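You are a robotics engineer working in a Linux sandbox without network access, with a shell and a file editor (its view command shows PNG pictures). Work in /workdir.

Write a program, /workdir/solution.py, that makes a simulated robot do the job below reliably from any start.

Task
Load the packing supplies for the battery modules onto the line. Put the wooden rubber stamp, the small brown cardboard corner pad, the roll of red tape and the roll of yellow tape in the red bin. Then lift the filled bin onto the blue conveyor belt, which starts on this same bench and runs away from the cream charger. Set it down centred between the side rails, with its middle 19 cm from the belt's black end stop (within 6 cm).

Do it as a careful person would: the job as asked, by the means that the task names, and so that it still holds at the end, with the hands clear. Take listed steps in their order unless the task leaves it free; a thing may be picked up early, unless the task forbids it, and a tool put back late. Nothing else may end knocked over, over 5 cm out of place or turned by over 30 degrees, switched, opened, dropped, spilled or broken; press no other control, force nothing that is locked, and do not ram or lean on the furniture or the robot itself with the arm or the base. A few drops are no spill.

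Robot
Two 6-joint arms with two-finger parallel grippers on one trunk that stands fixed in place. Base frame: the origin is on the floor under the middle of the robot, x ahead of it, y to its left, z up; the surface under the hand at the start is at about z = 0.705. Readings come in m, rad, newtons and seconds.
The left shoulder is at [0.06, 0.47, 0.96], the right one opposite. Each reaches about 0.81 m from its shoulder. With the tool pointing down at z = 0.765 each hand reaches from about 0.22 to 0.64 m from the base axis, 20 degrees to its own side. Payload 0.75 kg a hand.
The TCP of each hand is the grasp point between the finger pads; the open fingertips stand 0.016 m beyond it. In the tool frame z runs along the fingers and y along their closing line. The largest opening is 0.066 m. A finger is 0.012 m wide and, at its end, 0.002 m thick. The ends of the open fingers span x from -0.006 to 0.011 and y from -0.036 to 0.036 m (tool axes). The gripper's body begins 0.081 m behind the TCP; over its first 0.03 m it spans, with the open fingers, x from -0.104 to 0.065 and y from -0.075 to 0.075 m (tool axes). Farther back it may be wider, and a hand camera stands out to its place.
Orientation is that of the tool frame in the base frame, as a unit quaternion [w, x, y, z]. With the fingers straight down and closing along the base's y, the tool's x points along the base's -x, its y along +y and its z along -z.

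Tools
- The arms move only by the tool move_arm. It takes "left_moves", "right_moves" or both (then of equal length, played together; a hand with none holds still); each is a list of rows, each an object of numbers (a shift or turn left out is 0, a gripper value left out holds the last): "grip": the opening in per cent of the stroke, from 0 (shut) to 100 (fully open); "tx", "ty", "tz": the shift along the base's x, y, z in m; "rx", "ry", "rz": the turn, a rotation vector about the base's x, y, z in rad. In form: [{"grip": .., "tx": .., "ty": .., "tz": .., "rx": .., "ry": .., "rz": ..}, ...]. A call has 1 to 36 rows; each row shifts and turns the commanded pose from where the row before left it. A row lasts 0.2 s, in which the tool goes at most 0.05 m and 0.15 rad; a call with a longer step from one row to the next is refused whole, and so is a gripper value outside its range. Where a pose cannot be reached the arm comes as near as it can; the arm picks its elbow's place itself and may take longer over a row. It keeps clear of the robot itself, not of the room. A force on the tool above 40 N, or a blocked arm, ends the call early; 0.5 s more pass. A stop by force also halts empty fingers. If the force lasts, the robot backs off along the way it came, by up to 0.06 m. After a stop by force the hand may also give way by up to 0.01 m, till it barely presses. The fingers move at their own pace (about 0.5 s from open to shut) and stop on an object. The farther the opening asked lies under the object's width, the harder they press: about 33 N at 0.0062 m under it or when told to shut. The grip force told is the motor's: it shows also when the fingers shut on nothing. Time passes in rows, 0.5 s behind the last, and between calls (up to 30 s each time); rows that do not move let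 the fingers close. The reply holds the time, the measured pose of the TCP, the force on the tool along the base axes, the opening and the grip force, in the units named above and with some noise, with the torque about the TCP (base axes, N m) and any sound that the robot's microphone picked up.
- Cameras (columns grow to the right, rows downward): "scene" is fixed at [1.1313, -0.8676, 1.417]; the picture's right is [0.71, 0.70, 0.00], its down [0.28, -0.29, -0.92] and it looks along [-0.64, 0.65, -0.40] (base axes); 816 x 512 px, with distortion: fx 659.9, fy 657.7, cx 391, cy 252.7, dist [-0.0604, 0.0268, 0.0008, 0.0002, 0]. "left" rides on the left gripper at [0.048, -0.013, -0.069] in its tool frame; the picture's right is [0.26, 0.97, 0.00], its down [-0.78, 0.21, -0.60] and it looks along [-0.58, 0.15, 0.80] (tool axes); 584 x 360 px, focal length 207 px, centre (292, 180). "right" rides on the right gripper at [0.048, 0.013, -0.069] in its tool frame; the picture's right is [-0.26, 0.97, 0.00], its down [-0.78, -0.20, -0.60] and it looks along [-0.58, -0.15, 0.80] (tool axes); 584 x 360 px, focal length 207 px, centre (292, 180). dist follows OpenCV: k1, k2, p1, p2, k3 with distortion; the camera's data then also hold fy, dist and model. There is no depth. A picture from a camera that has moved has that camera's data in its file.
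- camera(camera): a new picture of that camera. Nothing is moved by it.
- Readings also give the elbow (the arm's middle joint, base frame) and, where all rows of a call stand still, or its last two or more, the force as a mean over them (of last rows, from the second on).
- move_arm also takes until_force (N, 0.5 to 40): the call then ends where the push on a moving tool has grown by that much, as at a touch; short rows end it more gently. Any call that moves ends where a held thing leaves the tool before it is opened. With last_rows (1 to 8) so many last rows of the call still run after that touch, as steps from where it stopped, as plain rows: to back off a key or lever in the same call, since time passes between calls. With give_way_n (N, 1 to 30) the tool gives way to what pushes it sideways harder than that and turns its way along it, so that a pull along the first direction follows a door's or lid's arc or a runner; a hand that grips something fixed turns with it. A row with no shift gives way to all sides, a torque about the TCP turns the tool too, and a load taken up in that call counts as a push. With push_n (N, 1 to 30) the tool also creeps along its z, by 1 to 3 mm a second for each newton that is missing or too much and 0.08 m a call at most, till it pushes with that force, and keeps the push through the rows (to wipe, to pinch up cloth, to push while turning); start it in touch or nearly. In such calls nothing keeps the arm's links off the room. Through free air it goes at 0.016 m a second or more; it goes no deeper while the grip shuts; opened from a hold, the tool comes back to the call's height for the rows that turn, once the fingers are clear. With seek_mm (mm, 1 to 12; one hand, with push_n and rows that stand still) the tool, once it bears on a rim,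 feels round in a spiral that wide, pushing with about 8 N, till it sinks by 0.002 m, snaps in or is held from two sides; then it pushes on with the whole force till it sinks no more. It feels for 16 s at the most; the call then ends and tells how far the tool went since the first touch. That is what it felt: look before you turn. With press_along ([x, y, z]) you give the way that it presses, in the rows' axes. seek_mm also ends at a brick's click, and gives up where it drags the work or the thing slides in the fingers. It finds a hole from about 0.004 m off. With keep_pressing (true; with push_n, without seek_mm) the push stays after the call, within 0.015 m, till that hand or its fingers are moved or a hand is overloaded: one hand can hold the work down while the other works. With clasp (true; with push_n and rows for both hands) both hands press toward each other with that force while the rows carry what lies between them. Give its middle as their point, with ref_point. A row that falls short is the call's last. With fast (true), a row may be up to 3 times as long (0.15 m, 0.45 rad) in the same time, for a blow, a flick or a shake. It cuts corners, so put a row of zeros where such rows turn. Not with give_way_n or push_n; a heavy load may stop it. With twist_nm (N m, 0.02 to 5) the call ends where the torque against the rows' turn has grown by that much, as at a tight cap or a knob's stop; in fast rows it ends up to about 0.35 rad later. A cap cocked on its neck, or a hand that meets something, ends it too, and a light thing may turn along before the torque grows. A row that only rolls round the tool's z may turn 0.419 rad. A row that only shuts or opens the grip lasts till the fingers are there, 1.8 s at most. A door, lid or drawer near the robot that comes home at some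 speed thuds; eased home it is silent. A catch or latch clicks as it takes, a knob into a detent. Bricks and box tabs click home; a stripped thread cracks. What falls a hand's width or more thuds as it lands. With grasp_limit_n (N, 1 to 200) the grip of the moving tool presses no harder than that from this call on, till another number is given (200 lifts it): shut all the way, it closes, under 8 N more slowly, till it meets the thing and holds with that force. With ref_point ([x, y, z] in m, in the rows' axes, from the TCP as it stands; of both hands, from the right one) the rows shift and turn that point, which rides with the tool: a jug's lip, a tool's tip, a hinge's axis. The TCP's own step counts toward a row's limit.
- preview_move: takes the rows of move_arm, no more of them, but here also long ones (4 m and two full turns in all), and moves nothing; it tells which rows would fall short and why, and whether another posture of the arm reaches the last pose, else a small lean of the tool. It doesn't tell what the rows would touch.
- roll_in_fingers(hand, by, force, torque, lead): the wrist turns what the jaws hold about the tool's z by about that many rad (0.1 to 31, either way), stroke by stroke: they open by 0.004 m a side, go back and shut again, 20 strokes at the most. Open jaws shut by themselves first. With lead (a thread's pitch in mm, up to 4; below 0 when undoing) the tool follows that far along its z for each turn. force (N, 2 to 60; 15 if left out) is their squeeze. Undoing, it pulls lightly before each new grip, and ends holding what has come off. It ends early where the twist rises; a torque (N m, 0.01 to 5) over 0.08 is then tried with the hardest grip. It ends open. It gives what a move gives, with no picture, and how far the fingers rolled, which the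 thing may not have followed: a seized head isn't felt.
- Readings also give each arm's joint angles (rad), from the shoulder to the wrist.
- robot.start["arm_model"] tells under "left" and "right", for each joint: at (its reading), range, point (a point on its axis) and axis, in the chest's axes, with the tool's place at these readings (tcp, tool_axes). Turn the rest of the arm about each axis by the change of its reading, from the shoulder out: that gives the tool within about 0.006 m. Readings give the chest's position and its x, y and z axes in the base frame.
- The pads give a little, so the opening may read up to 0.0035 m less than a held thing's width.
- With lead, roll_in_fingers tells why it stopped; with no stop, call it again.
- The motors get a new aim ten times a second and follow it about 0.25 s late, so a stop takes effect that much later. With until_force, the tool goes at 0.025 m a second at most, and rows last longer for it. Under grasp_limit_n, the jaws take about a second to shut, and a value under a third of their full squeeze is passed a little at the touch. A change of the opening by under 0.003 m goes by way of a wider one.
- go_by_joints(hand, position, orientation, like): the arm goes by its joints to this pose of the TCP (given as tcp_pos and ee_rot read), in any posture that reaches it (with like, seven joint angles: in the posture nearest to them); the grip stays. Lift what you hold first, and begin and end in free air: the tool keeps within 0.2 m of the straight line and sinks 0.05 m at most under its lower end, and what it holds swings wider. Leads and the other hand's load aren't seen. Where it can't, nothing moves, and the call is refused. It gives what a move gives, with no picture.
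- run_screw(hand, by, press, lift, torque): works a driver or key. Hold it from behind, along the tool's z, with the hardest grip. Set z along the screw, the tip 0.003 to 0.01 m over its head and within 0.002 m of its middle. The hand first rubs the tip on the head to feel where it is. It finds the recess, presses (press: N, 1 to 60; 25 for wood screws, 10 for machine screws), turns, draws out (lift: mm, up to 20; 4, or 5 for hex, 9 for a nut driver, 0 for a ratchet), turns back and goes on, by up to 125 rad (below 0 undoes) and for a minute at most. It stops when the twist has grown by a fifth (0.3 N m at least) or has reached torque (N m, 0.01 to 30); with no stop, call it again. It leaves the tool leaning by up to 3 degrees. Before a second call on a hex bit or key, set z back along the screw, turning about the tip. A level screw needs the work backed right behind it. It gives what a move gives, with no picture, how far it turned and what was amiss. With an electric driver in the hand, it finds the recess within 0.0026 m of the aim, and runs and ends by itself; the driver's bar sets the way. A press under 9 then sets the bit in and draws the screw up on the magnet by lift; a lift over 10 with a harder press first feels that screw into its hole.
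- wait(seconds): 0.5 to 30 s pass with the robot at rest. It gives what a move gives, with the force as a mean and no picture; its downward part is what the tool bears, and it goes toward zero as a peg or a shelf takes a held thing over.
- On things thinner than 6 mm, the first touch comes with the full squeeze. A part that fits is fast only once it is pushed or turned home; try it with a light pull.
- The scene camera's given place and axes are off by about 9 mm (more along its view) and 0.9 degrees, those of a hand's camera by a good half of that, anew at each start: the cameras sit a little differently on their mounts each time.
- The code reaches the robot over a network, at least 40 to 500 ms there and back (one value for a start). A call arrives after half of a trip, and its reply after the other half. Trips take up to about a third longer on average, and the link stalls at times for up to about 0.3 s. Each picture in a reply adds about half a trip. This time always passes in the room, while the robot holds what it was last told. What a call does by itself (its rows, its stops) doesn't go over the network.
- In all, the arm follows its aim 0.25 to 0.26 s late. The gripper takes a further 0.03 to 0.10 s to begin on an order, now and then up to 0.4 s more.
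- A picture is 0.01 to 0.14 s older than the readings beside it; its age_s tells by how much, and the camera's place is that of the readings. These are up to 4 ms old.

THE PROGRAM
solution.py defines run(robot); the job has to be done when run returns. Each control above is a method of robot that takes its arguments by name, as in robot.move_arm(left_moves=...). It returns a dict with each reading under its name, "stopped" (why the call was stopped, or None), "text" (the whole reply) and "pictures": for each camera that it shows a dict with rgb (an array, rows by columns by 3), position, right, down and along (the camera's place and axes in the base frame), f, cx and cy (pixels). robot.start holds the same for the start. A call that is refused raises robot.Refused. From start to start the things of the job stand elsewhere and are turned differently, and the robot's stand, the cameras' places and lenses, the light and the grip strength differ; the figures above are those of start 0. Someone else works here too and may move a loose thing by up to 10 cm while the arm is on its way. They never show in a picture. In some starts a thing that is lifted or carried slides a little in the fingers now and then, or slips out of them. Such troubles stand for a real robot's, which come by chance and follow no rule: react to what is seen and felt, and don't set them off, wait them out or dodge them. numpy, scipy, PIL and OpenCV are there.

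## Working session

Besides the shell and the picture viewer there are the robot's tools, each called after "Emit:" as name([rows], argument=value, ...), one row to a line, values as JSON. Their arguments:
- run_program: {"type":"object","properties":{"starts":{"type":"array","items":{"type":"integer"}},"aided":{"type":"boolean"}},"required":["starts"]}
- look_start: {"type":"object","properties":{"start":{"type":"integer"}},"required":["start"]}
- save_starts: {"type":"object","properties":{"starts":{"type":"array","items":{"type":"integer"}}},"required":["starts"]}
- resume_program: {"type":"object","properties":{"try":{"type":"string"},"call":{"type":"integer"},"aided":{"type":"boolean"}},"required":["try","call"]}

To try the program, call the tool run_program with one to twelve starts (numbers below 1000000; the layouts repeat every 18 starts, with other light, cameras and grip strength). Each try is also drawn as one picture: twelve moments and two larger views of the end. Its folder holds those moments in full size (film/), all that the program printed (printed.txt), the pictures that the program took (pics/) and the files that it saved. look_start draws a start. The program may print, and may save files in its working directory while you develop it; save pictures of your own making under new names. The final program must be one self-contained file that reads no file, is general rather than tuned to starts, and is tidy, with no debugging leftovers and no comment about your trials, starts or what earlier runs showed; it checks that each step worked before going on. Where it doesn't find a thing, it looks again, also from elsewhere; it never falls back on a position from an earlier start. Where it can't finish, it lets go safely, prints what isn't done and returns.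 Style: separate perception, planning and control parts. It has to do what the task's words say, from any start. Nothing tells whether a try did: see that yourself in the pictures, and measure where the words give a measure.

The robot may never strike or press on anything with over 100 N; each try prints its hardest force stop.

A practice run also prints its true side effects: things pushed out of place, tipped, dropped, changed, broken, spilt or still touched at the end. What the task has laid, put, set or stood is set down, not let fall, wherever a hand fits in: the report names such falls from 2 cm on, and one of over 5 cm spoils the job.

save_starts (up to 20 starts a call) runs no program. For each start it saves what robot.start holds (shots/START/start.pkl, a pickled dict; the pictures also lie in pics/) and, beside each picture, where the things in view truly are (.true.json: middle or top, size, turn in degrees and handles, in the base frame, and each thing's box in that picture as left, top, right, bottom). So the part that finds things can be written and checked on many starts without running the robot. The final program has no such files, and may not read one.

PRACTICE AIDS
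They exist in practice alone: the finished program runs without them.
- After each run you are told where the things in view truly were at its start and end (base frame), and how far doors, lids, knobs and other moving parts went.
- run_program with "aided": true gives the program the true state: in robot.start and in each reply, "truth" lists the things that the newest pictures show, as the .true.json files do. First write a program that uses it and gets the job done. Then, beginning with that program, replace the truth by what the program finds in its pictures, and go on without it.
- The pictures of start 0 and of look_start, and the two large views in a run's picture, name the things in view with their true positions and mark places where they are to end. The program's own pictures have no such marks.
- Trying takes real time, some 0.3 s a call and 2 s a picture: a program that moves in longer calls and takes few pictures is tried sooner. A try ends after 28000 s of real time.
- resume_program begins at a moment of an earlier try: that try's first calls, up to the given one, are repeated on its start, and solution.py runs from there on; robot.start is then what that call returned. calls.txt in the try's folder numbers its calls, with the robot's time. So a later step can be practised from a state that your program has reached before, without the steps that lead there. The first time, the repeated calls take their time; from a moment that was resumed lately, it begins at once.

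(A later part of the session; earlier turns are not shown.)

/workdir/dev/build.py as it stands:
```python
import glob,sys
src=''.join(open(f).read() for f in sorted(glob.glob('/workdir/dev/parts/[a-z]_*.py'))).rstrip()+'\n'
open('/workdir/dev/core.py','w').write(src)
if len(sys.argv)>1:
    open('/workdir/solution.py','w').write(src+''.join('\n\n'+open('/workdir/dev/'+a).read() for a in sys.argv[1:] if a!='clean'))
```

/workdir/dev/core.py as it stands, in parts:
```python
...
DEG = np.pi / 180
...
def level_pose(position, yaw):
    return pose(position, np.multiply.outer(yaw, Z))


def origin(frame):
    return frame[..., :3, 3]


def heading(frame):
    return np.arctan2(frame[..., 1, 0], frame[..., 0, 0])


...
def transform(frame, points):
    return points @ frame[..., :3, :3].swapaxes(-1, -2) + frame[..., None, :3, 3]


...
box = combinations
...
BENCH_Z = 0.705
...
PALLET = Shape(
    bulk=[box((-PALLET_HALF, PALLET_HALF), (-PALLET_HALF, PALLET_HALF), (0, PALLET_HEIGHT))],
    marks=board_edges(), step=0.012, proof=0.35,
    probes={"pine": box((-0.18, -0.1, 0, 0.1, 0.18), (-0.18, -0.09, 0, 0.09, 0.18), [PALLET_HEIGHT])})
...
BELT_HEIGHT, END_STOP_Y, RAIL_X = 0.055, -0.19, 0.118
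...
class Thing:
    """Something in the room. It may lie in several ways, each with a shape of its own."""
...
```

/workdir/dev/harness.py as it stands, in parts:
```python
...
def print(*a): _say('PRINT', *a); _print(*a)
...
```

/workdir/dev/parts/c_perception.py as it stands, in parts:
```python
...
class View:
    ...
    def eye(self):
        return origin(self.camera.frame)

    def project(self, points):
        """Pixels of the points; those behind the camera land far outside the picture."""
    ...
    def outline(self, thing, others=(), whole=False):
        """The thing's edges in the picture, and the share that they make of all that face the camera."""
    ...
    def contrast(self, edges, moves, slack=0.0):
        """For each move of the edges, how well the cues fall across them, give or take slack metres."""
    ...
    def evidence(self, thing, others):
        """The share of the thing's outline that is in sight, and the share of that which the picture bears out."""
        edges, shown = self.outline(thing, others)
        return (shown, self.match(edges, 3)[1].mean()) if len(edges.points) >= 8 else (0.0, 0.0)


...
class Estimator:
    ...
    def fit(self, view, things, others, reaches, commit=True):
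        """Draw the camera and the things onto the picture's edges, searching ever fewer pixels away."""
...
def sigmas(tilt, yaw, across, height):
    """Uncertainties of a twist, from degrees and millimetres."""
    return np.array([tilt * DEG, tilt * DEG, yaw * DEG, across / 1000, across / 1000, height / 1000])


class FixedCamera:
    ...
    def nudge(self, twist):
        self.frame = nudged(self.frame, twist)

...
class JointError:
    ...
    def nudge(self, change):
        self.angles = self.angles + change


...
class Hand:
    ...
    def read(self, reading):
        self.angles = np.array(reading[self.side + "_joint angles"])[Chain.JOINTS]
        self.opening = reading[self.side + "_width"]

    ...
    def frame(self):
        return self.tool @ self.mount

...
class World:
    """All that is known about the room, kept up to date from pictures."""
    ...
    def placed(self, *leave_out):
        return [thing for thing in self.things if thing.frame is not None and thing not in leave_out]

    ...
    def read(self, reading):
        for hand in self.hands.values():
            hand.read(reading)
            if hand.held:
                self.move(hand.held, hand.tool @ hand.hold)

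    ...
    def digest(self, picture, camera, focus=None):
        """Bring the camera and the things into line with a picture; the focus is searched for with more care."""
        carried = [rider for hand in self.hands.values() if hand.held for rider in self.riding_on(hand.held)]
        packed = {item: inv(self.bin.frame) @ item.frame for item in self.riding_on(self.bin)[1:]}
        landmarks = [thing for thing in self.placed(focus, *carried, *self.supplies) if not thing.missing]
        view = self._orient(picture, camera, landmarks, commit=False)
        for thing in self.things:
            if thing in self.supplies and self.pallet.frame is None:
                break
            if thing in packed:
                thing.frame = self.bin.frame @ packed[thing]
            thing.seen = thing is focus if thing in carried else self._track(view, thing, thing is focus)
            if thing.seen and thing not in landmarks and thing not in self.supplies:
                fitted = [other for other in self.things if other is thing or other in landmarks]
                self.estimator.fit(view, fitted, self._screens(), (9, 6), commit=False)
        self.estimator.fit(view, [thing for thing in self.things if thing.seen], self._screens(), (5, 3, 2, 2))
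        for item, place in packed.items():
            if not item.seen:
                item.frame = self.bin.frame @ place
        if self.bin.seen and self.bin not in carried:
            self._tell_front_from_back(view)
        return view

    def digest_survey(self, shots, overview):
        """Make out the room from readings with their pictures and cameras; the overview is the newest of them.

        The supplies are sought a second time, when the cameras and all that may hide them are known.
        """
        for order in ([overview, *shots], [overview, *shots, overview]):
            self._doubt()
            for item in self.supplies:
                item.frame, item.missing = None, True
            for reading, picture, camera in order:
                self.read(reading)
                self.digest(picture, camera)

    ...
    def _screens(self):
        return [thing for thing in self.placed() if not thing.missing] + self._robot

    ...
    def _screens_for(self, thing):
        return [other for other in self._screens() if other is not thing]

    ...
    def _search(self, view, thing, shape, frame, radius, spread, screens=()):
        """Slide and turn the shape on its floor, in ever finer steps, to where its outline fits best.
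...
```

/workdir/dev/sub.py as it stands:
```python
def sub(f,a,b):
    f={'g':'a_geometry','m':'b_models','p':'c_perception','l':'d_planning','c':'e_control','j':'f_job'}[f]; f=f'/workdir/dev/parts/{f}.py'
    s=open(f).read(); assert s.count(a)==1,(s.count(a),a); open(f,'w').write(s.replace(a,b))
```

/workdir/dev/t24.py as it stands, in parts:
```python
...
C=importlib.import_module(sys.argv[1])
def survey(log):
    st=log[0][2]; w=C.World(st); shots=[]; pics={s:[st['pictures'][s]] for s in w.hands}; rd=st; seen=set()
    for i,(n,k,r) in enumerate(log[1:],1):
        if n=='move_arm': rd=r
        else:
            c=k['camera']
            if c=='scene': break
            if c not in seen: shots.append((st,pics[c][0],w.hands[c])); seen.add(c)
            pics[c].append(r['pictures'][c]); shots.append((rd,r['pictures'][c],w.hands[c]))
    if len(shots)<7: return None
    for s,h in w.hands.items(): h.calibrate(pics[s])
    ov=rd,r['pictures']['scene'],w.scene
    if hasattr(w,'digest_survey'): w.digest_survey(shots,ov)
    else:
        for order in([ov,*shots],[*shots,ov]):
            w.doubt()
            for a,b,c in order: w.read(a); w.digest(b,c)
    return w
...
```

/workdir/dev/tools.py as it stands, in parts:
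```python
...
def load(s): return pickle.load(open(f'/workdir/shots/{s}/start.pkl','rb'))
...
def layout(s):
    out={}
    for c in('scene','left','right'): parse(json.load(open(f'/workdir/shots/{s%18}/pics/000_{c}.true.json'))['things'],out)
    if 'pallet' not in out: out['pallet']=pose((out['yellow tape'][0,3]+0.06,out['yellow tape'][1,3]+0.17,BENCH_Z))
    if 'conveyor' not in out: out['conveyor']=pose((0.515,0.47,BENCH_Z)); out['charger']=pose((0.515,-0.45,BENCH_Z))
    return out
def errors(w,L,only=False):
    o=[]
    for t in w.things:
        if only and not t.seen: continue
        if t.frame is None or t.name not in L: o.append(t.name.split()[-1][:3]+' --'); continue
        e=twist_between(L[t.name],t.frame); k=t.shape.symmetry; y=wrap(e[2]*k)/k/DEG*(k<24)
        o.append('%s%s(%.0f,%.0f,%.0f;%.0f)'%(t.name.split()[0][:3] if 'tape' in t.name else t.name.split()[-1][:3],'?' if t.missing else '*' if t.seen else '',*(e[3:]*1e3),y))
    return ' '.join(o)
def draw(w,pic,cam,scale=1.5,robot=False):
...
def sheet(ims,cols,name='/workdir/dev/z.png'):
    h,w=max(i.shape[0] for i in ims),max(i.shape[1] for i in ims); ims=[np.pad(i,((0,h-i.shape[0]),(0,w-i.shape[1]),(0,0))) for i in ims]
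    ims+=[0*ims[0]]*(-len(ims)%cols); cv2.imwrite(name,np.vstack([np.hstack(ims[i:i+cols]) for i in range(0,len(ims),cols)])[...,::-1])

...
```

```bash
cd /workdir/dev; export OMP_NUM_THREADS=1; cat > t27.py <<'E'
import sys; sys.argv=['x','core']
from t24 import *
from tools import *
ims=[]
run,s=13,18
log=pickle.load(open(f'/workdir/runs/{run:03d}_start{s}/log.pkl','rb')); L=layout(s); old=World.digest; n=[0]
def dg(w,p,c,f=None):
    v=old(w,p,c,f); n[0]+=1
    sc=w._screens_for(w.pallet); t=Thing('pallet',PALLET,frame=w.bin.frame@inv(L['red bin'])@L['pallet'])
    _,t=w._search(v,w.pallet,PALLET,level_pose((*origin(t.frame)[:2],BENCH_Z),heading(t.frame)),0.012,1*DEG,sc)
    con=lambda t:v.contrast(v.outline(t,sc)[0],np.eye(4)[None])[0]
    print(n[0],getattr(c,'side','scene'),errors(w,L).split(' con')[0],w.pallet.frame is not None and np.round([*v.evidence(w.pallet,sc),con(w.pallet)],2),'| true',np.round([*v.evidence(t,sc),con(t)],2))
    if n[0] in(1,3,7): ims.append(draw(w,p,c,1.5)[200:740,300:1176] if c is w.scene else draw(w,p,c,1.5))
    return v
World.digest=dg; survey(log)
sheet(ims,2)
E
python t27.py
```

```text
1 scene bin*(-52,61,0;5) pal*(-4,-16,-0;1) [0.66 0.8  0.63] | true [ 0.52  0.14 -0.01]
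2 left bin*(-10,31,0;3) pal*(-5,-27,0;1) [0.29 0.5  0.24] | true [0.28 0.89 0.58]
3 left bin*(-6,18,-1;4) pal*(-0,-43,0;1) [0.53 0.2  0.08] | true [0.49 0.64 0.4 ]
4 left bin*(-1,15,-0;3) pal*(4,-45,0;1) [0.29 0.62 0.4 ] | true [0.32 0.96 0.73]
5 left bin*(1,16,-0;3) pal(5,-43,1;0) [ 0.    0.   -0.04] | true [0.06 1.   0.79]
6 right bin*(-1,11,0;3) pal*(2,-51,1;0) [0.47 0.5  0.35] | true [0.34 0.96 0.8 ]
7 right bin*(-2,10,0;3) pal(1,-52,1;0) [0.38 0.45 0.26] | true [0.28 0.93 0.79]
8 right bin*(-6,9,1;3) pal*(-4,8,-0;3) [0.38 0.94 0.81] | true [0.38 0.94 0.82]
9 right bin*(-8,10,1;2) pal*(-5,8,-0;2) [0.41 0.92 0.75] | true [0.42 0.93 0.76]
10 right bin(-8,10,1;2) pal(-6,9,-1;2) [0.03 0.67 0.53] | true [0.03 1.   0.86]
11 scene bin*(-9,-33,0;0) pal*(-8,26,-1;0) [0.49 0.62 0.37] | true [0.6  0.87 0.66]
12 left bin*(1,-6,0;-1) pal*(3,46,-0;-1) [0.29 0.68 0.46] | true [0.32 0.83 0.55]
13 left bin*(-6,-7,-0;-0) pal*(-2,42,-1;-0) [0.38 0.67 0.46] | true [0.39 0.94 0.65]
14 left bin*(-5,-8,0;-0) pal*(-1,42,-1;-0) [0.34 0.61 0.36] | true [0.27 0.97 0.75]
15 left bin*(-6,-10,0;-0) pal(-3,40,-1;-0) [0.07 0.33 0.27] | true [0.03 1.   0.78]
16 right bin*(-3,-5,0;-0) pal*(0,46,-1;0) [0.26 0.57 0.43] | true [0.38 0.92 0.74]
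17 right bin*(-2,-3,0;0) pal*(2,48,-1;0) [0.19 0.5  0.36] | true [0.32 0.87 0.72]
18 right bin*(-2,-5,0;1) pal*(1,48,-1;0) [0.29 0.64 0.53] | true [0.43 0.87 0.76]
19 right bin*(0,-4,0;1) pal*(2,50,-1;0) [0.4  0.68 0.48] | true [0.47 0.86 0.72]
20 right bin(1,-3,0;1) pal(2,51,-1;0) [0. 0. 0.] | true [0.07 0.61 0.47]
21 scene bin*(1,-3,0;0) pal*(2,51,-1;0) [0.48 0.64 0.37] | true [0.6  0.86 0.66]
```

View /workdir/dev/z.png

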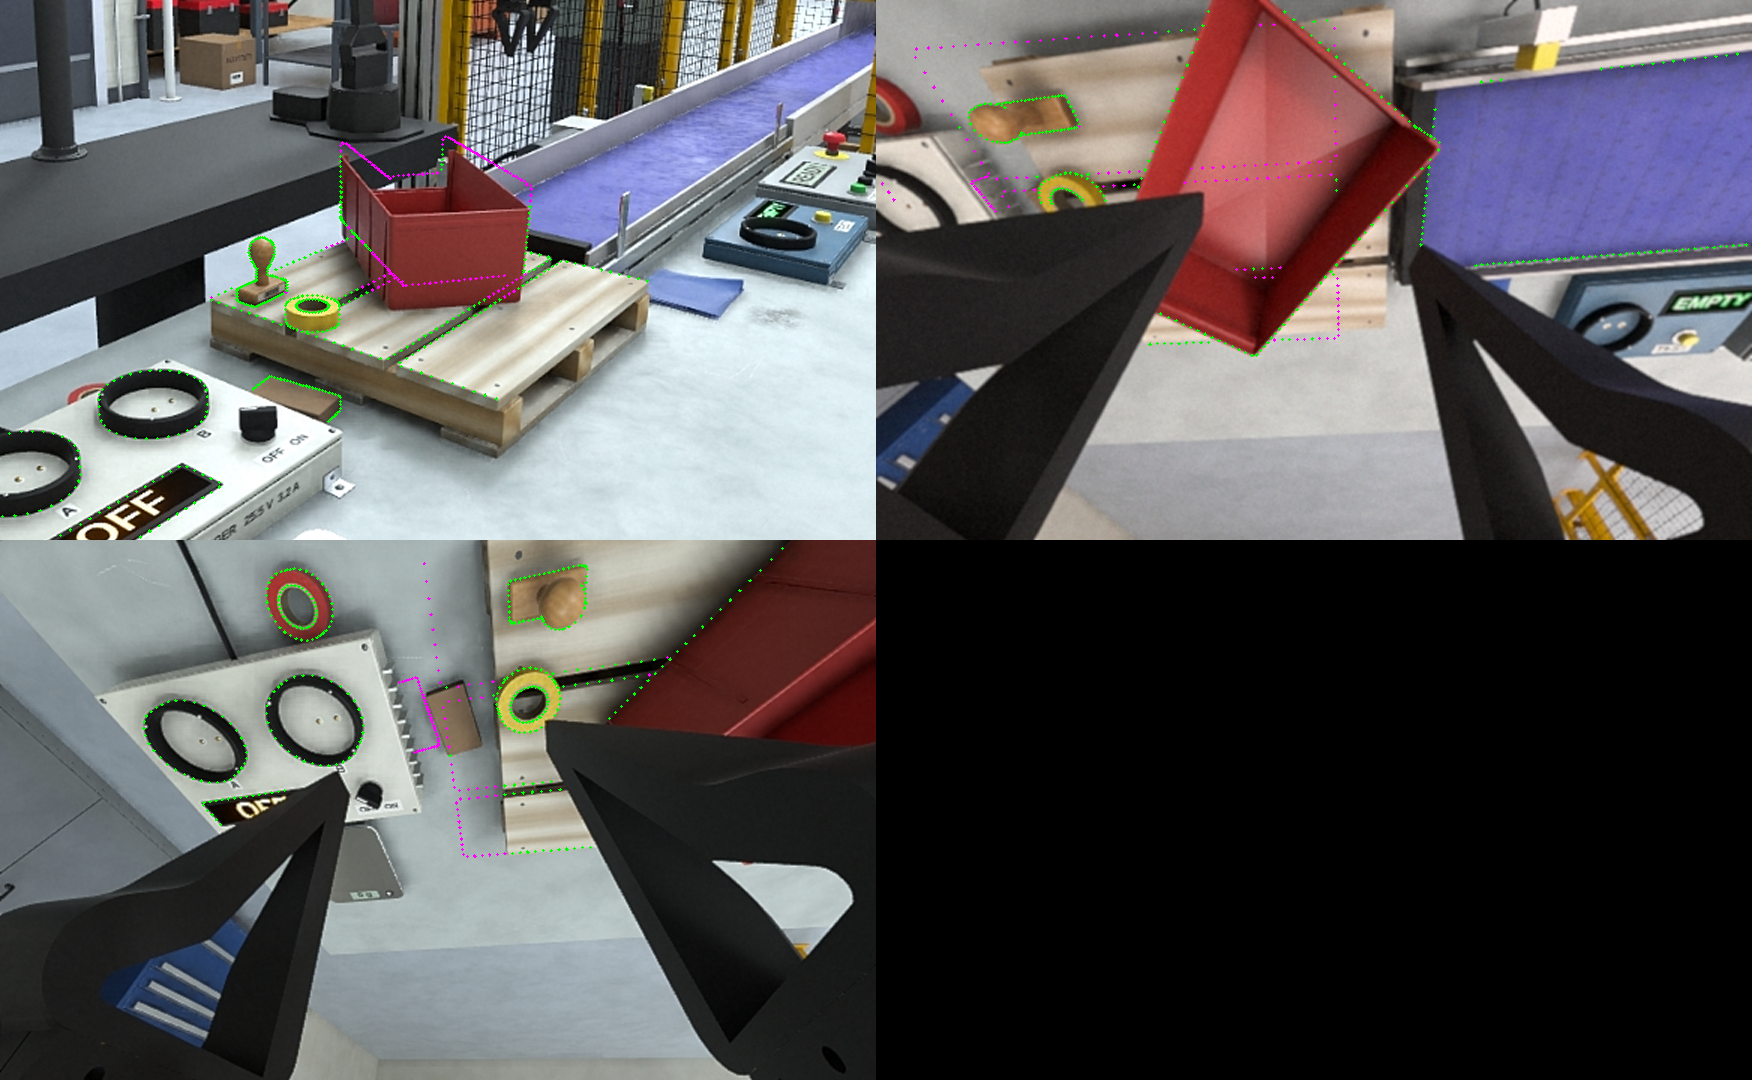

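```bash
cd /workdir/dev; export OMP_NUM_THREADS=1; python - <<'E'
from sub import sub
sub('p','''                fitted = [other for other in self.things if other is thing or other in landmarks]
                self.estimator.fit(view, fitted, self._screens(), (9, 6), commit=False)
''','''                landmarks.append(thing)
                self.estimator.fit(view, landmarks, self._screens(), (9, 6), commit=False)
''')
sub('p','''        The supplies are sought a second time, when the cameras and all that may hide them are known.
''','''        The things are sought a second time, when the cameras are known, and the charger that may hide some of them.
''')
sub('p','''            for item in self.supplies:
                item.frame, item.missing = None, True
''','''            for thing in self.placed(self.charger):
                thing.frame, thing.missing = None, True
''')
s=open('t24.py').read()
s=s.replace("def survey(log):","import os\nNOISE=float(os.environ.get('NOISE',0)); rng=np.random.default_rng(int(os.environ.get('SEED',0)))\ndef survey(log):")
s=s.replace("    ov=rd,","    w.scene.nudge(NOISE*rng.normal(size=6)*C.sigmas(0.52,0.52,6,6))\n    for h in w.hands.values(): h.bias.nudge(NOISE*rng.normal(size=6)*np.radians([.5,.5,.5,1.5,1.5,1.5]))\n    ov=rd,")
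open('t24.py','w').write(s)
open('bad.py','w').write('''import sys,re,numpy as np
for f in sys.argv[1:]:
    E=[]
    for l in open(f):
        v=[list(map(int,m)) for m in re.findall(r'\\((-?\\d+),(-?\\d+),(-?\\d+);(-?\\d+)\\)',l)]
        if len(v)<8: print(l.strip()[:200]); continue
        v=np.array(v); r=v.copy(); r[:,:2]-=np.median(v[:,:2],0).astype(int); E.append(r)
        if abs(r[:,:3]).max()>13 or abs(v[:,:3]).max()>22 or abs(r[:,3]).max()>4 or '?' in l: print(l.strip()[:200])
    print(f,len(E),'rms xy by thing',np.sqrt((np.array(E)[...,:2]**2).sum(-1).mean(0)).round(1))
''')
E
python build.py; nohup sh -c 'python t24.py core > s5.txt 2>&1; NOISE=1 SEED=1 python t24.py core > s5n1.txt 2>&1; NOISE=1 SEED=2 python t24.py core > s5n2.txt 2>&1; touch s5.done' >/dev/null 2>&1 &
sleep 575; python bad.py s_new4.txt s5.txt
```

```text
17 40 bin*(9,3,-1;1) pal*(11,-1,-2;1) con*(-3,0,3;1) cha*(21,-6,1;1) sta*(9,-0,-2;2) pad*(14,-4,-1;1) red*(14,-7,-0;-0) yel*(13,-1,-1;-0) 20s
16 31 bin*(-1,4,1;-1) pal*(-1,3,-2;-1) con*(16,5,-0;-0) cha*(-4,-1,-0;-1) sta*(-4,4,-1;-0) pad*(-3,1,-1;-1) red*(-5,2,-1;-0) yel*(-2,4,-2;0) 23s
13 21 bin*(-1,7,0;1) pal*(3,5,0;1) con*(-4,7,0;1) cha*(7,3,0;1) sta*(2,3,-0;18) pad*(4,4,-1;0) red*(4,1,-0;0) yel*(3,4,-0;-0) 16s
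13 18 bin*(1,-3,0;0) pal*(2,51,-1;0) con*(1,-3,2;0) cha*(6,-11,0;1) sta*(1,-8,-1;0) pad*(4,-8,-1;1) red*(3,-12,0;0) yel?(10,13,-66;-0) 35s
s_new4.txt 31 rms xy by thing [ 3.4 10.2  6.7  5.7  1.4  2.6  3.6  3.7]
17 40 bin*(7,7,-0;1) pal*(9,3,-1;1) con*(-6,6,1;1) cha*(20,-1,1;1) sta*(7,2,-1;2) pad*(13,0,-1;1) red*(13,-3,0;-0) yel*(11,2,-1;-0) 24s
16 31 bin*(0,2,0;-0) pal*(1,-1,-2;-0) con*(19,-3,0;-1) cha*(-1,-4,1;-0) sta*(-2,-1,0;0) pad*(-1,-3,-0;-1) red*(-3,-3,0;-0) yel*(-1,-1,-1;0) 27s
Traceback (most recent call last):
File "/workdir/dev/t24.py", line 32, in <module>
log=pickle.load(open(f,'rb')); t0=time.time(); w=survey(log)
~~~~~~^^^^^
File "/workdir/dev/t24.py", line 21, in survey
if hasattr(w,'digest_survey'): w.digest_survey(shots,ov)
~~~~~~~~~~~~~~~^^^^^^^^^^
File "/workdir/dev/core.py", line 908, in digest_survey
self.digest(picture, camera)
~~~~~~~~~~~^^^^^^^^^^^^^^^^^
File "/workdir/dev/core.py", line 889, in digest
self.estimator.fit(view, [thing for thing in self.things if thing.seen], self._screens(), (5, 3, 2, 2))
~~~~~~~~~~~~~~~~~~^^^^^^^^^^^^^^^^^^^^^^^^^^^^^^^^^^^^^^^^^^^^^^^^^^^^^^^^^^^^^^^^^^^^^^^^^^^^^^^^^^^^^
File "/workdir/dev/core.py", line 656, in fit
edges = view.outline(thing, others)[0]
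~~~~~~~~~~~~^^^^^^^^^^^^^^^
File "/workdir/dev/core.py", line 510, in outline
shape, eye = thing.shape, (self.eye - origin(thing.frame)) @ thing.frame[:3, :3]
~~~~~~^^^^^^^^^^^^^
File "/workdir/dev/core.py", line 71, in origin
return frame[..., :3, 3]
~~~~~^^^^^^^^^^^^
TypeError: 'NoneType' object is not subscriptable
s5.txt 13 rms xy by thing [3.7 1.9 8.4 5.1 1.4 2.8 3.5 0.8]
```

```bash
cd /workdir/dev; while [ ! -f s5.done ]; do sleep 10; done; python bad.py s5.txt s5n1.txt s5n2.txt
```

```text
17 40 bin*(7,7,-0;1) pal*(9,3,-1;1) con*(-6,6,1;1) cha*(20,-1,1;1) sta*(7,2,-1;2) pad*(13,0,-1;1) red*(13,-3,0;-0) yel*(11,2,-1;-0) 24s
16 31 bin*(0,2,0;-0) pal*(1,-1,-2;-0) con*(19,-3,0;-1) cha*(-1,-4,1;-0) sta*(-2,-1,0;0) pad*(-1,-3,-0;-1) red*(-3,-3,0;-0) yel*(-1,-1,-1;0) 27s
Traceback (most recent call last):
File "/workdir/dev/t24.py", line 32, in <module>
log=pickle.load(open(f,'rb')); t0=time.time(); w=survey(log)
~~~~~~^^^^^
File "/workdir/dev/t24.py", line 21, in survey
if hasattr(w,'digest_survey'): w.digest_survey(shots,ov)
~~~~~~~~~~~~~~~^^^^^^^^^^
File "/workdir/dev/core.py", line 908, in digest_survey
self.digest(picture, camera)
~~~~~~~~~~~^^^^^^^^^^^^^^^^^
File "/workdir/dev/core.py", line 889, in digest
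self.estimator.fit(view, [thing for thing in self.things if thing.seen], self._screens(), (5, 3, 2, 2))
~~~~~~~~~~~~~~~~~~^^^^^^^^^^^^^^^^^^^^^^^^^^^^^^^^^^^^^^^^^^^^^^^^^^^^^^^^^^^^^^^^^^^^^^^^^^^^^^^^^^^^^
File "/workdir/dev/core.py", line 656, in fit
edges = view.outline(thing, others)[0]
~~~~~~~~~~~~^^^^^^^^^^^^^^^
File "/workdir/dev/core.py", line 510, in outline
shape, eye = thing.shape, (self.eye - origin(thing.frame)) @ thing.frame[:3, :3]
~~~~~~^^^^^^^^^^^^^
File "/workdir/dev/core.py", line 71, in origin
return frame[..., :3, 3]
~~~~~^^^^^^^^^^^^
TypeError: 'NoneType' object is not subscriptable
s5.txt 13 rms xy by thing [3.7 1.9 8.4 5.1 1.4 2.8 3.5 0.8]
17 40 bin*(7,8,-0;1) pal*(9,3,-1;1) con*(-6,7,1;1) cha*(20,-1,1;1) sta*(7,3,-1;2) pad*(13,1,-1;1) red*(13,-3,0;-0) yel*(11,3,-1;-0) 24s
16 31 bin*(1,1,0;-0) pal*(1,-1,-2;-0) con*(20,-4,0;-1) cha*(-1,-5,1;-0) sta*(-2,-2,0;0) pad*(-1,-4,-0;-1) red*(-3,-3,0;-0) yel*(-1,-1,-1;0) 27s
Traceback (most recent call last):
File "/workdir/dev/t24.py", line 32, in <module>
log=pickle.load(open(f,'rb')); t0=time.time(); w=survey(log)
~~~~~~^^^^^
File "/workdir/dev/t24.py", line 21, in survey
if hasattr(w,'digest_survey'): w.digest_survey(shots,ov)
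~~~~~~~~~~~~~~~^^^^^^^^^^
File "/workdir/dev/core.py", line 908, in digest_survey
self.digest(picture, camera)
~~~~~~~~~~~^^^^^^^^^^^^^^^^^
File "/workdir/dev/core.py", line 889, in digest
self.estimator.fit(view, [thing for thing in self.things if thing.seen], self._screens(), (5, 3, 2, 2))
~~~~~~~~~~~~~~~~~~^^^^^^^^^^^^^^^^^^^^^^^^^^^^^^^^^^^^^^^^^^^^^^^^^^^^^^^^^^^^^^^^^^^^^^^^^^^^^^^^^^^^^
File "/workdir/dev/core.py", line 656, in fit
edges = view.outline(thing, others)[0]
~~~~~~~~~~~~^^^^^^^^^^^^^^^
File "/workdir/dev/core.py", line 510, in outline
shape, eye = thing.shape, (self.eye - origin(thing.frame)) @ thing.frame[:3, :3]
~~~~~~^^^^^^^^^^^^^
File "/workdir/dev/core.py", line 71, in origin
return frame[..., :3, 3]
~~~~~^^^^^^^^^^^^
TypeError: 'NoneType' object is not subscriptable
s5n1.txt 13 rms xy by thing [3.8 1.9 8.9 5.4 1.4 2.7 3.9 0.7]
17 40 bin*(7,7,-0;1) pal*(8,2,-1;1) con*(-6,5,1;1) cha*(19,-2,1;1) sta*(7,2,-1;2) pad*(12,-0,-1;1) red*(13,-4,0;0) yel*(10,2,-1;-0) 25s
16 31 bin*(-1,4,0;-0) pal*(-0,2,-2;-0) con*(17,-3,0;-0) cha*(-1,-2,0;-0) sta*(-3,1,0;0) pad*(-1,-1,-0;-1) red*(-3,-1,0;-0) yel*(-1,1,-1;0) 27s
Traceback (most recent call last):
File "/workdir/dev/t24.py", line 32, in <module>
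log=pickle.load(open(f,'rb')); t0=time.time(); w=survey(log)
~~~~~~^^^^^
File "/workdir/dev/t24.py", line 21, in survey
if hasattr(w,'digest_survey'): w.digest_survey(shots,ov)
~~~~~~~~~~~~~~~^^^^^^^^^^
File "/workdir/dev/core.py", line 908, in digest_survey
self.digest(picture, camera)
~~~~~~~~~~~^^^^^^^^^^^^^^^^^
File "/workdir/dev/core.py", line 889, in digest
self.estimator.fit(view, [thing for thing in self.things if thing.seen], self._screens(), (5, 3, 2, 2))
~~~~~~~~~~~~~~~~~~^^^^^^^^^^^^^^^^^^^^^^^^^^^^^^^^^^^^^^^^^^^^^^^^^^^^^^^^^^^^^^^^^^^^^^^^^^^^^^^^^^^^^
File "/workdir/dev/core.py", line 656, in fit
edges = view.outline(thing, others)[0]
~~~~~~~~~~~~^^^^^^^^^^^^^^^
File "/workdir/dev/core.py", line 510, in outline
shape, eye = thing.shape, (self.eye - origin(thing.frame)) @ thing.frame[:3, :3]
~~~~~~^^^^^^^^^^^^^
File "/workdir/dev/core.py", line 71, in origin
return frame[..., :3, 3]
~~~~~^^^^^^^^^^^^
TypeError: 'NoneType' object is not subscriptable
s5n2.txt 13 rms xy by thing [3.6 2.1 8.  4.9 1.3 2.7 3.7 0.8]
```

```bash
cd /workdir/dev; export OMP_NUM_THREADS=1; python - <<'E'
from sub import sub
sub('p','''                thing.frame, thing.missing = None, True
''','''                thing.forget()
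''')
sub('m','''    def refute(self):''','''    def forget(self):
        self.frame, self.missing, self.seen = None, True, False

    def refute(self):''')
E
python build.py; rm -f s5.done; sed -i 's/print(l.strip()\[:200\]); continue/print(l.strip()[:200]) if l[0].isdigit() or "Error" in l else 0; continue/' bad.py; python t24.py core > s5.txt 2>&1; NOISE=1.3 SEED=1 python t24.py core > s5n1.txt 2>&1;  python bad.py s5.txt s5n1.txt
```

```text
Still running in the background as job /tmp/bash_jobs.1000/dbc1824abde6 (pid 7272).
```

```bash
cat /tmp/bash_jobs.1000/dbc1824abde6/stdout /tmp/bash_jobs.1000/dbc1824abde6/stderr
```

```text
17 40 bin*(7,7,-0;1) pal*(9,3,-1;1) con*(-6,6,1;1) cha*(20,-1,1;1) sta*(7,2,-1;2) pad*(13,0,-1;1) red*(13,-3,0;-0) yel*(11,2,-1;-0) 25s
16 31 bin*(0,2,0;-0) pal*(1,-1,-2;-0) con*(19,-3,0;-1) cha*(-1,-4,1;-0) sta*(-2,-1,0;0) pad*(-1,-3,-0;-1) red*(-3,-3,0;-0) yel*(-1,-1,-1;0) 25s
11 4 bin*(3,10,-0;1) pal*(3,7,-1;1) con*(-9,6,1;1) cha*(16,4,1;1) sta*(4,4,-1;2) pad*(9,4,-1;1) red*(10,-0,0;-0) yel*(7,6,-1;0) 24s
s5.txt 43 rms xy by thing [3.6 1.9 7.1 5.6 1.3 2.8 3.6 0.9]
17 40 bin*(7,8,-0;1) pal*(8,4,-1;1) con*(-6,7,1;1) cha*(20,-1,1;1) sta*(7,3,-1;2) pad*(13,1,-1;1) red*(14,-3,0;-0) yel*(11,3,-0;-0) 32s
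16 31 bin*(1,1,0;-0) pal*(1,-1,-2;-0) con*(20,-9,0;-1) cha*(-2,-5,1;-0) sta*(-2,-2,0;0) pad*(-1,-4,-0;-1) red*(-3,-3,0;-0) yel*(-1,-2,-1;0) 31s
11 4 bin*(3,8,-0;1) pal*(5,5,-1;1) con*(-11,7,1;2) cha*(17,1,1;1) sta*(4,4,-1;2) pad*(9,2,-1;1) red*(10,-2,0;-0) yel*(8,5,-1;0) 34s
s5n1.txt 43 rms xy by thing [3.8 2.1 7.5 5.7 1.2 2.6 3.6 0.8]
```

```bash
cd /workdir/dev; export OMP_NUM_THREADS=1; cat > t27.py <<'E'
import sys; sys.argv=['x','core']
from t24 import *
from tools import *
ims=[]
for run,s in((16,31),(11,13),(10,9)):
    log=pickle.load(open(f'/workdir/runs/{run:03d}_start{s}/log.pkl','rb')); L=layout(s); old=World.digest; n=[0]
    def dg(w,p,c,f=None):
        v=old(w,p,c,f); n[0]+=1
        if getattr(c,'side','')!='right' and w.conveyor.seen: print(s,n[0],getattr(c,'side','scene'),errors(w,L).split(' cha')[0],np.round(v.evidence(w.conveyor,w._screens()),2))
        if n[0]==21:
            ys=np.arange(0.1,0.5,0.01); xs=np.arange(-0.14,0.1401,0.005)
            F=w.pallet.frame@inv(L['pallet'])@L['conveyor']
            q=v.project(transform(F,box(xs,ys,[0.055]))).reshape(len(xs),len(ys),2); col=np.array([map_coordinates(ch,[q[...,1],q[...,0]],order=1) for ch in v.colour]).mean(-1)
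            for sl in(slice(0,13),slice(-13,None)):
                print('x ',(xs[sl]*1e3).round().astype(int)); print('bg',(100*np.log(col[2]/col[1]))[sl].round().astype(int)); print('g ',(100*col[1])[sl].round().astype(int))
        return v
    World.digest=dg; survey(log); World.digest=old
E
python t27.py
```

```text
31 5 left bin*(5,8,0;1) pal(5,9,-1;0) con*(-8,-1,0;1) [0.69 1.  ]
31 15 left bin*(3,0,0;0) pal(2,1,-1;-0) con*(-6,-8,0;0) [0.69 1.  ]
31 21 scene bin*(0,2,0;-0) pal*(1,-1,-2;-0) con*(19,-3,0;-1) [0.57 0.73]
x  [-140 -135 -130 -125 -120 -115 -110 -105 -100  -95  -90  -85  -80]
bg [-3  0  3  8 14 21 37 49 52 52 52 52 52]
g  [30 59 83 76 67 58 44 40 41 42 44 46 47]
x  [ 80  85  90  95 100 105 110 115 120 125 130 135 140]
bg [52 51 51 51 50 50 48 45 35 15  4  1 -1]
g  [52 52 51 50 48 46 43 40 37 52 75 68 69]
13 1 scene bin*(-3,-1,-0;-0) pal*(1,-3,0;-0) con*(0,-1,0;-0) [0.98 1.  ]
13 2 left bin*(5,-1,0;-0) pal*(6,-1,-1;-0) con*(7,-1,0;-0) [0.39 1.  ]
13 3 left bin*(2,-1,0;-0) pal*(4,-1,-1;-0) con*(5,-1,0;-0) [0.47 1.  ]
13 4 left bin*(3,-1,0;-0) pal*(5,-2,-1;-0) con*(6,-3,1;-0) [0.43 1.  ]
13 5 left bin*(2,-2,0;0) pal*(3,-1,-1;-0) con*(4,-3,1;-0) [0.77 1.  ]
13 11 scene bin*(2,3,-0;0) pal*(5,2,-0;0) con*(3,3,0;0) [0.98 1.  ]
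13 12 left bin*(5,1,0;0) pal*(6,2,-0;-0) con*(5,2,0;0) [0.4 1. ]
13 13 left bin*(2,1,0;0) pal*(4,1,-1;-0) con*(2,1,0;0) [0.47 1.  ]
13 14 left bin*(3,3,-0;-0) pal*(5,1,-1;-0) con*(5,0,1;-0) [0.43 1.  ]
13 15 left bin*(3,1,0;0) pal*(3,2,-1;-0) con*(3,0,1;0) [0.77 1.  ]
13 21 scene bin*(-1,2,0;-0) pal*(0,1,-1;-1) con*(3,-0,1;-0) [0.98 1.  ]
x  [-140 -135 -130 -125 -120 -115 -110 -105 -100  -95  -90  -85  -80]
bg [12 11 11 11 16 28 48 58 59 59 59 59 58]
g  [76 74 70 68 68 66 53 50 53 56 59 61 63]
x  [ 80  85  90  95 100 105 110 115 120 125 130 135 140]
bg [54 54 49 19  4  2  2  3  2  2  3  3  3]
g  [54 53 52 76 84 62 57 51 49 51 31 62 63]
9 1 scene bin*(27,30,0;-2) pal*(25,24,-0;-2) con*(42,23,0;-2) [0.94 1.  ]
9 2 left bin*(17,19,0;-1) pal*(13,17,-1;-1) con*(27,14,0;-1) [0.72 0.99]
9 3 left bin*(16,19,-0;-2) pal*(12,16,-1;-1) con*(24,12,1;-1) [0.65 1.  ]
9 4 left bin*(9,13,0;-1) pal*(7,12,-1;-0) con*(15,10,1;-1) [0.58 0.72]
9 5 left bin*(6,5,0;-0) pal*(4,6,-2;-0) con*(9,4,1;-0) [0.84 1.  ]
9 11 scene bin*(4,3,0;-1) pal*(2,-2,-0;-1) con*(11,-0,0;-1) [0.94 1.  ]
9 12 left bin*(9,-3,1;-1) pal*(6,-4,-1;-1) con*(16,-7,0;-1) [0.72 0.99]
9 13 left bin*(9,-4,0;-2) pal*(5,-7,-1;-1) con*(14,-10,1;-1) [0.63 1.  ]
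9 14 left bin*(7,-6,0;-1) pal*(5,-9,-2;-1) con*(12,-13,1;-1) [0.6  0.71]
9 15 left bin*(6,-8,0;-1) pal(4,-11,-2;-1) con*(10,-15,1;-1) [0.82 0.99]
9 21 scene bin*(5,-6,0;-1) pal*(3,-8,-2;-1) con*(11,-12,2;-1) [0.94 1.  ]
x  [-140 -135 -130 -125 -120 -115 -110 -105 -100  -95  -90  -85  -80]
bg [ -4  -6  -9 -12 -10  -4   9  32  49  51  51  51  52]
g  [34 53 57 50 57 70 73 51 44 44 46 47 48]
x  [ 80  85  90  95 100 105 110 115 120 125 130 135 140]
bg [50 50 49 49 48 48 45 39 32 25 14  4  1]
g  [52 51 50 49 48 46 44 42 40 41 50 71 71]
```

```bash
cd /workdir/dev; export OMP_NUM_THREADS=1; python - <<'E'
from sub import sub
sub('m','(0.11, 0.25, BELT_HEIGHT), -X, X, "blue")','(0.11, 0.25, BELT_HEIGHT), 0.3 * Y - X, X, "blue")')
sub('m','(RAIL_X, 0.25, 0.075), X, X, "blue")','(RAIL_X, 0.25, 0.075), X - 0.3 * Y, X, "blue")')
sub('m','''# The conveyor's origin lies under the place where the middle of the bin is to stand.
''','''# The conveyor's origin lies under the place where the middle of the bin is to stand.
# Seen along the belt, the inner face of the low rail looks blue too, so the rail's top is the edge there.
''')
E
python build.py; python t27.py | grep -E "^[0-9]+ 21"; timeout 480 python t24.py core 017 016 > s6.txt 2>&1; python bad.py s6.txt; grep -o "con[^ ]*" s6.txt | tr '\n' ' '; awk 'length($0)>120' parts/*.py; python build.py harness.py
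```

```text
31 21 scene bin*(0,2,0;-0) pal*(1,-1,-2;-0) con*(-1,-11,0;-1) [0.57 0.99]
13 21 scene bin*(-1,2,0;-0) pal*(0,1,-1;-1) con*(3,-0,1;-0) [0.98 1.  ]
9 21 scene bin*(5,-6,-0;-0) pal*(4,-8,-2;-0) con*(10,-11,2;-1) [0.95 0.98]
17 40 bin*(7,7,-0;1) pal*(9,3,-1;1) con*(-6,6,1;1) cha*(20,-1,1;1) sta*(7,2,-1;2) pad*(13,1,-1;1) red*(13,-3,0;-0) yel*(11,2,-1;-0) 35s
s6.txt 16 rms xy by thing [3.9 1.9 7.5 5.4 1.3 2.7 3.4 0.9]
con*(-1,-9,1;-0) con*(1,-7,1;0) con*(8,1,1;-0) con*(-6,6,1;1) con*(1,0,0;0) con*(-6,-5,1;0) con*(-2,-4,1;0) con*(-9,4,1;1) con*(11,-5,0;-0) con*(-4,2,1;1) con*(3,-13,2;0) con*(-1,2,1;0) con*(-1,-11,0;-1) con*(-5,-1,1;1) con*(-6,-1,1;0) con*(-9,2,0;0) 
```

```bash
cd /workdir; ls; ls runs | tail -15; wc -l dev/parts/*.py solution.py; awk 'length($0)>120' dev/parts/*.py | head; cat dev/build.py; cat dev/harness.py
```

```text
dev
pics
runs
shots
solution.py
start0
016_start29
016_start30
016_start31
016_start32
016_start33
017_start34
017_start35
017_start36
017_start37
017_start38
017_start39
017_start40
017_start41
017_start42
017_start51
   134 dev/parts/a_geometry.py
   277 dev/parts/b_models.py
   665 dev/parts/c_perception.py
   356 dev/parts/d_planning.py
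    99 dev/parts/e_control.py
   304 dev/parts/f_job.py
  1911 solution.py
  3746 total
import glob,sys
src=''.join(open(f).read() for f in sorted(glob.glob('/workdir/dev/parts/[a-z]_*.py'))).rstrip()+'\n'
open('/workdir/dev/core.py','w').write(src)
if len(sys.argv)>1:
    open('/workdir/solution.py','w').write(src+''.join('\n\n'+open('/workdir/dev/'+a).read() for a in sys.argv[1:] if a!='clean'))
import pickle as _pickle, time as _time
_LOG, _TRUE, _TRACE, _print = [], {}, [], print
def _say(*a): _TRACE.append(' '.join(map(str, a)))
def print(*a): _say('PRINT', *a); _print(*a)
def _parse(T, out):
    for t in T:
        n = t['name']
        if 'loading' in n: out['conveyor'] = pose((*t['top'][:2], BENCH_Z)); out['charger'] = pose((t['top'][0], t['top'][1] - 0.92, BENCH_Z))
        if 'centre' not in t or 'size' not in t: continue
        F = level_pose(np.r_[t['centre'][:2], t['foot_top_z'][0]], np.radians(t['yaw'] - (90 if 'pallet' in n else 0)))
        k = 'pallet' if 'pallet' in n else 'red bin' if 'bin' in n else 'rubber stamp' if 'stamp' in n else 'corner pad' if 'pad' in n else 'tape' if 'tape' in n else None
        if k == 'tape': out.setdefault('tapes', []).append(F)
        elif k: out[k] = F
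def _errors(w):
    o = []
    for t in w.things:
        F = _TRUE.get(t.name)
        if 'tape' in t.name and t.frame is not None and _TRUE.get('tapes'): F = min(_TRUE['tapes'], key=lambda F: norm(origin(F) - origin(t.frame)))
        nm = t.name.split()[0][:3] if 'tape' in t.name else t.name.split()[-1][:3]
        if t.frame is None or t.missing: o.append(nm + '?')
        elif F is not None and t.seen:
            e = twist_between(F, t.frame); k = t.shape.symmetry
            o.append('%s(%.0f,%.0f,%.0f;%.0f)' % (nm, *(e[3:] * 1e3), wrap(e[2] * k) / k / DEG * (k < 24)))
        elif t.seen: o.append(nm)
    return ' '.join(o)
class _Rob:
    def __init__(s, r): s.r = r; s.start = r.start; s.Refused = r.Refused; _parse(r.start.get('truth', []), _TRUE); _LOG.append(('start', {}, r.start))
    def __getattr__(s, n):
        def f(**k):
            r = getattr(s.r, n)(**k); _LOG.append((n, k, r))
            if r.get('truth'): _TRUE.pop('tapes', None); _parse(r['truth'], _TRUE)
            if r.get('stopped'): _say('   [%d] STOP' % (len(_LOG) - 1), r['text'].replace('\n', ' | ')[:700])
            for line in r['text'].split('\n'):
                if 'sound' in line.lower() or 'heard' in line.lower(): _say('   [%d] %s' % (len(_LOG) - 1, line))
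            return r
        return f
def _wrap(cls, name, after):
    if not hasattr(cls, name): return
    old = getattr(cls, name)
    def new(s, *a, **k):
        r = old(s, *a, **k); after(s, r, *a, **k); return r
    setattr(cls, name, new)
def _v(x, f='%.1f'): return '(' + ','.join(f % v for v in x) + ')'
_wrap(World, 'digest', lambda w, r, pic, cam, focus=None: _say('   [%d] look %s %s: %s' % (len(_LOG) - 1, getattr(cam, 'side', 'scene'), focus.name if focus else '', _errors(w))))
def _moved(tag):
    def f(d, r, hand, goal, *a, **k):
        e = twist_between(goal, hand.tool)
        _say('   [%d] %s %s %s err %s %s F %s' % (len(_LOG) - 1, tag, hand.side, _v(settings_of(hand, goal) / [1, 1, 1, DEG, DEG, DEG], '%.3g'), _v(e[3:] * 1e3), _v(e[:3] / DEG), _v(d.reading[hand.side + '_ft_force'], '%.0f')))
    return f
for _n in ('travel', 'approach', 'descend'): _wrap(Driver, _n, _moved(_n))
_wrap(Driver, 'grip', lambda d, r, hand, o: _say('   [%d] grip %s %.3f -> %.4f %.0f N' % (len(_LOG) - 1, hand.side, o, hand.opening, d.reading[hand.side + '_gripper_force'])))
def _wrap_plan(name):
    old = globals()[name]
    def new(*a, **k):
        t0 = _time.time(); r = old(*a, **k)
        _say('  %s %.0fs' % (name, _time.time() - t0), (r.hand.side, '%.1f' % r.cost) if isinstance(r, Plan) else ''); return r
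    globals()[name] = new
for _n in ('plan_bin_grip',): _wrap_plan(_n)
def _gap(tr, hand, T, F): return 1e3 * Room(tr.world, tr.item).clearance(T, gripper_shape(hand.sign, tr.item.shape.handle.opening).skin, F[2, 3])
_wrap(Transfer, 'pick', lambda tr, r: _say('  pick', tr.item.name, r.hand.side, 'cost %.1f gap %.0f' % (r.cost, _gap(tr, r.hand, tr.item.frame @ r.grip, tr.item.frame)), _v(origin(r.grip) * 1e3, '%.0f')))
_wrap(Transfer, 'place', lambda tr, r, hand: _say('  place', tr.item.name, hand.side, 'cost %.1f gap %.0f' % (r[1], _gap(tr, hand, r[0] @ inv(hand.hold), r[0])), _v(origin(r[0]), '%.3f')))
_wrap(World, 'digest_carried_bin', lambda w, r, pic, hand: _say('      bin in hand', 'tilt', _v(w.bin.frame[:2, 2] / DEG), 'z %.3f' % w.bin.frame[2, 3], 'grip', _v(origin(inv(hand.hold)) * 1e3, '%.0f')))
_wrap(Transfer, 'slide', lambda tr, r: _say('  slide', tr.item.name, r.hand and r.hand.side, 'cost %.1f' % r.cost, r.shift))
_wrap(Driver, 'drag', lambda d, r, hand, shift: _say('   [%d] drag' % (len(_LOG) - 1), hand.side, _v(origin(hand.tool), '%.3f'), d.reading['text'].replace('\n', ' | ')[:300]))
_wrap(World, 'digest_stray_bin', lambda w, r, shots: _say('PRINT stray bin', w.bin.missing, _v(transform(w.bin.frame, 0.06 * Z[None])[0], '%.3f'), 'tilt %.0f' % (slope(w.bin.frame) / DEG), [(t['centre'], t.get('tilt')) for t in _LOG[-1][2].get('truth', []) if 'bin' in t['name'] and 'centre' in t]))
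_SNAP = {}
def _state(w): return dict(things={t.name: (t.forms.index(t.shape), t.frame, t.missing) for t in w.things}, scene=w.scene.frame, cov=w.estimator.covariance.astype('f4'), hands={s: (h.bias.angles, h.drift.angles, h.mount, h.white, h.hold, h.held and h.held.name, h.angles, h.opening) for s, h in w.hands.items()})
_wrap(World, 'digest', lambda w, r, *a: _SNAP.__setitem__(len(_LOG) - 1, _state(w)))
_run = run
def run(robot):
    t0 = _time.time()
    try: _run(_Rob(robot))
    finally:
        _pickle.dump(_LOG, open('log.pkl', 'wb')); _pickle.dump(_SNAP, open('snap.pkl', 'wb')); open('trace.txt', 'w').write('\n'.join(_TRACE) + '\n'); _print('calls', len(_LOG), 'real %.0f s' % (_time.time() - t0), 'cpu %.0f' % _time.process_time())
```

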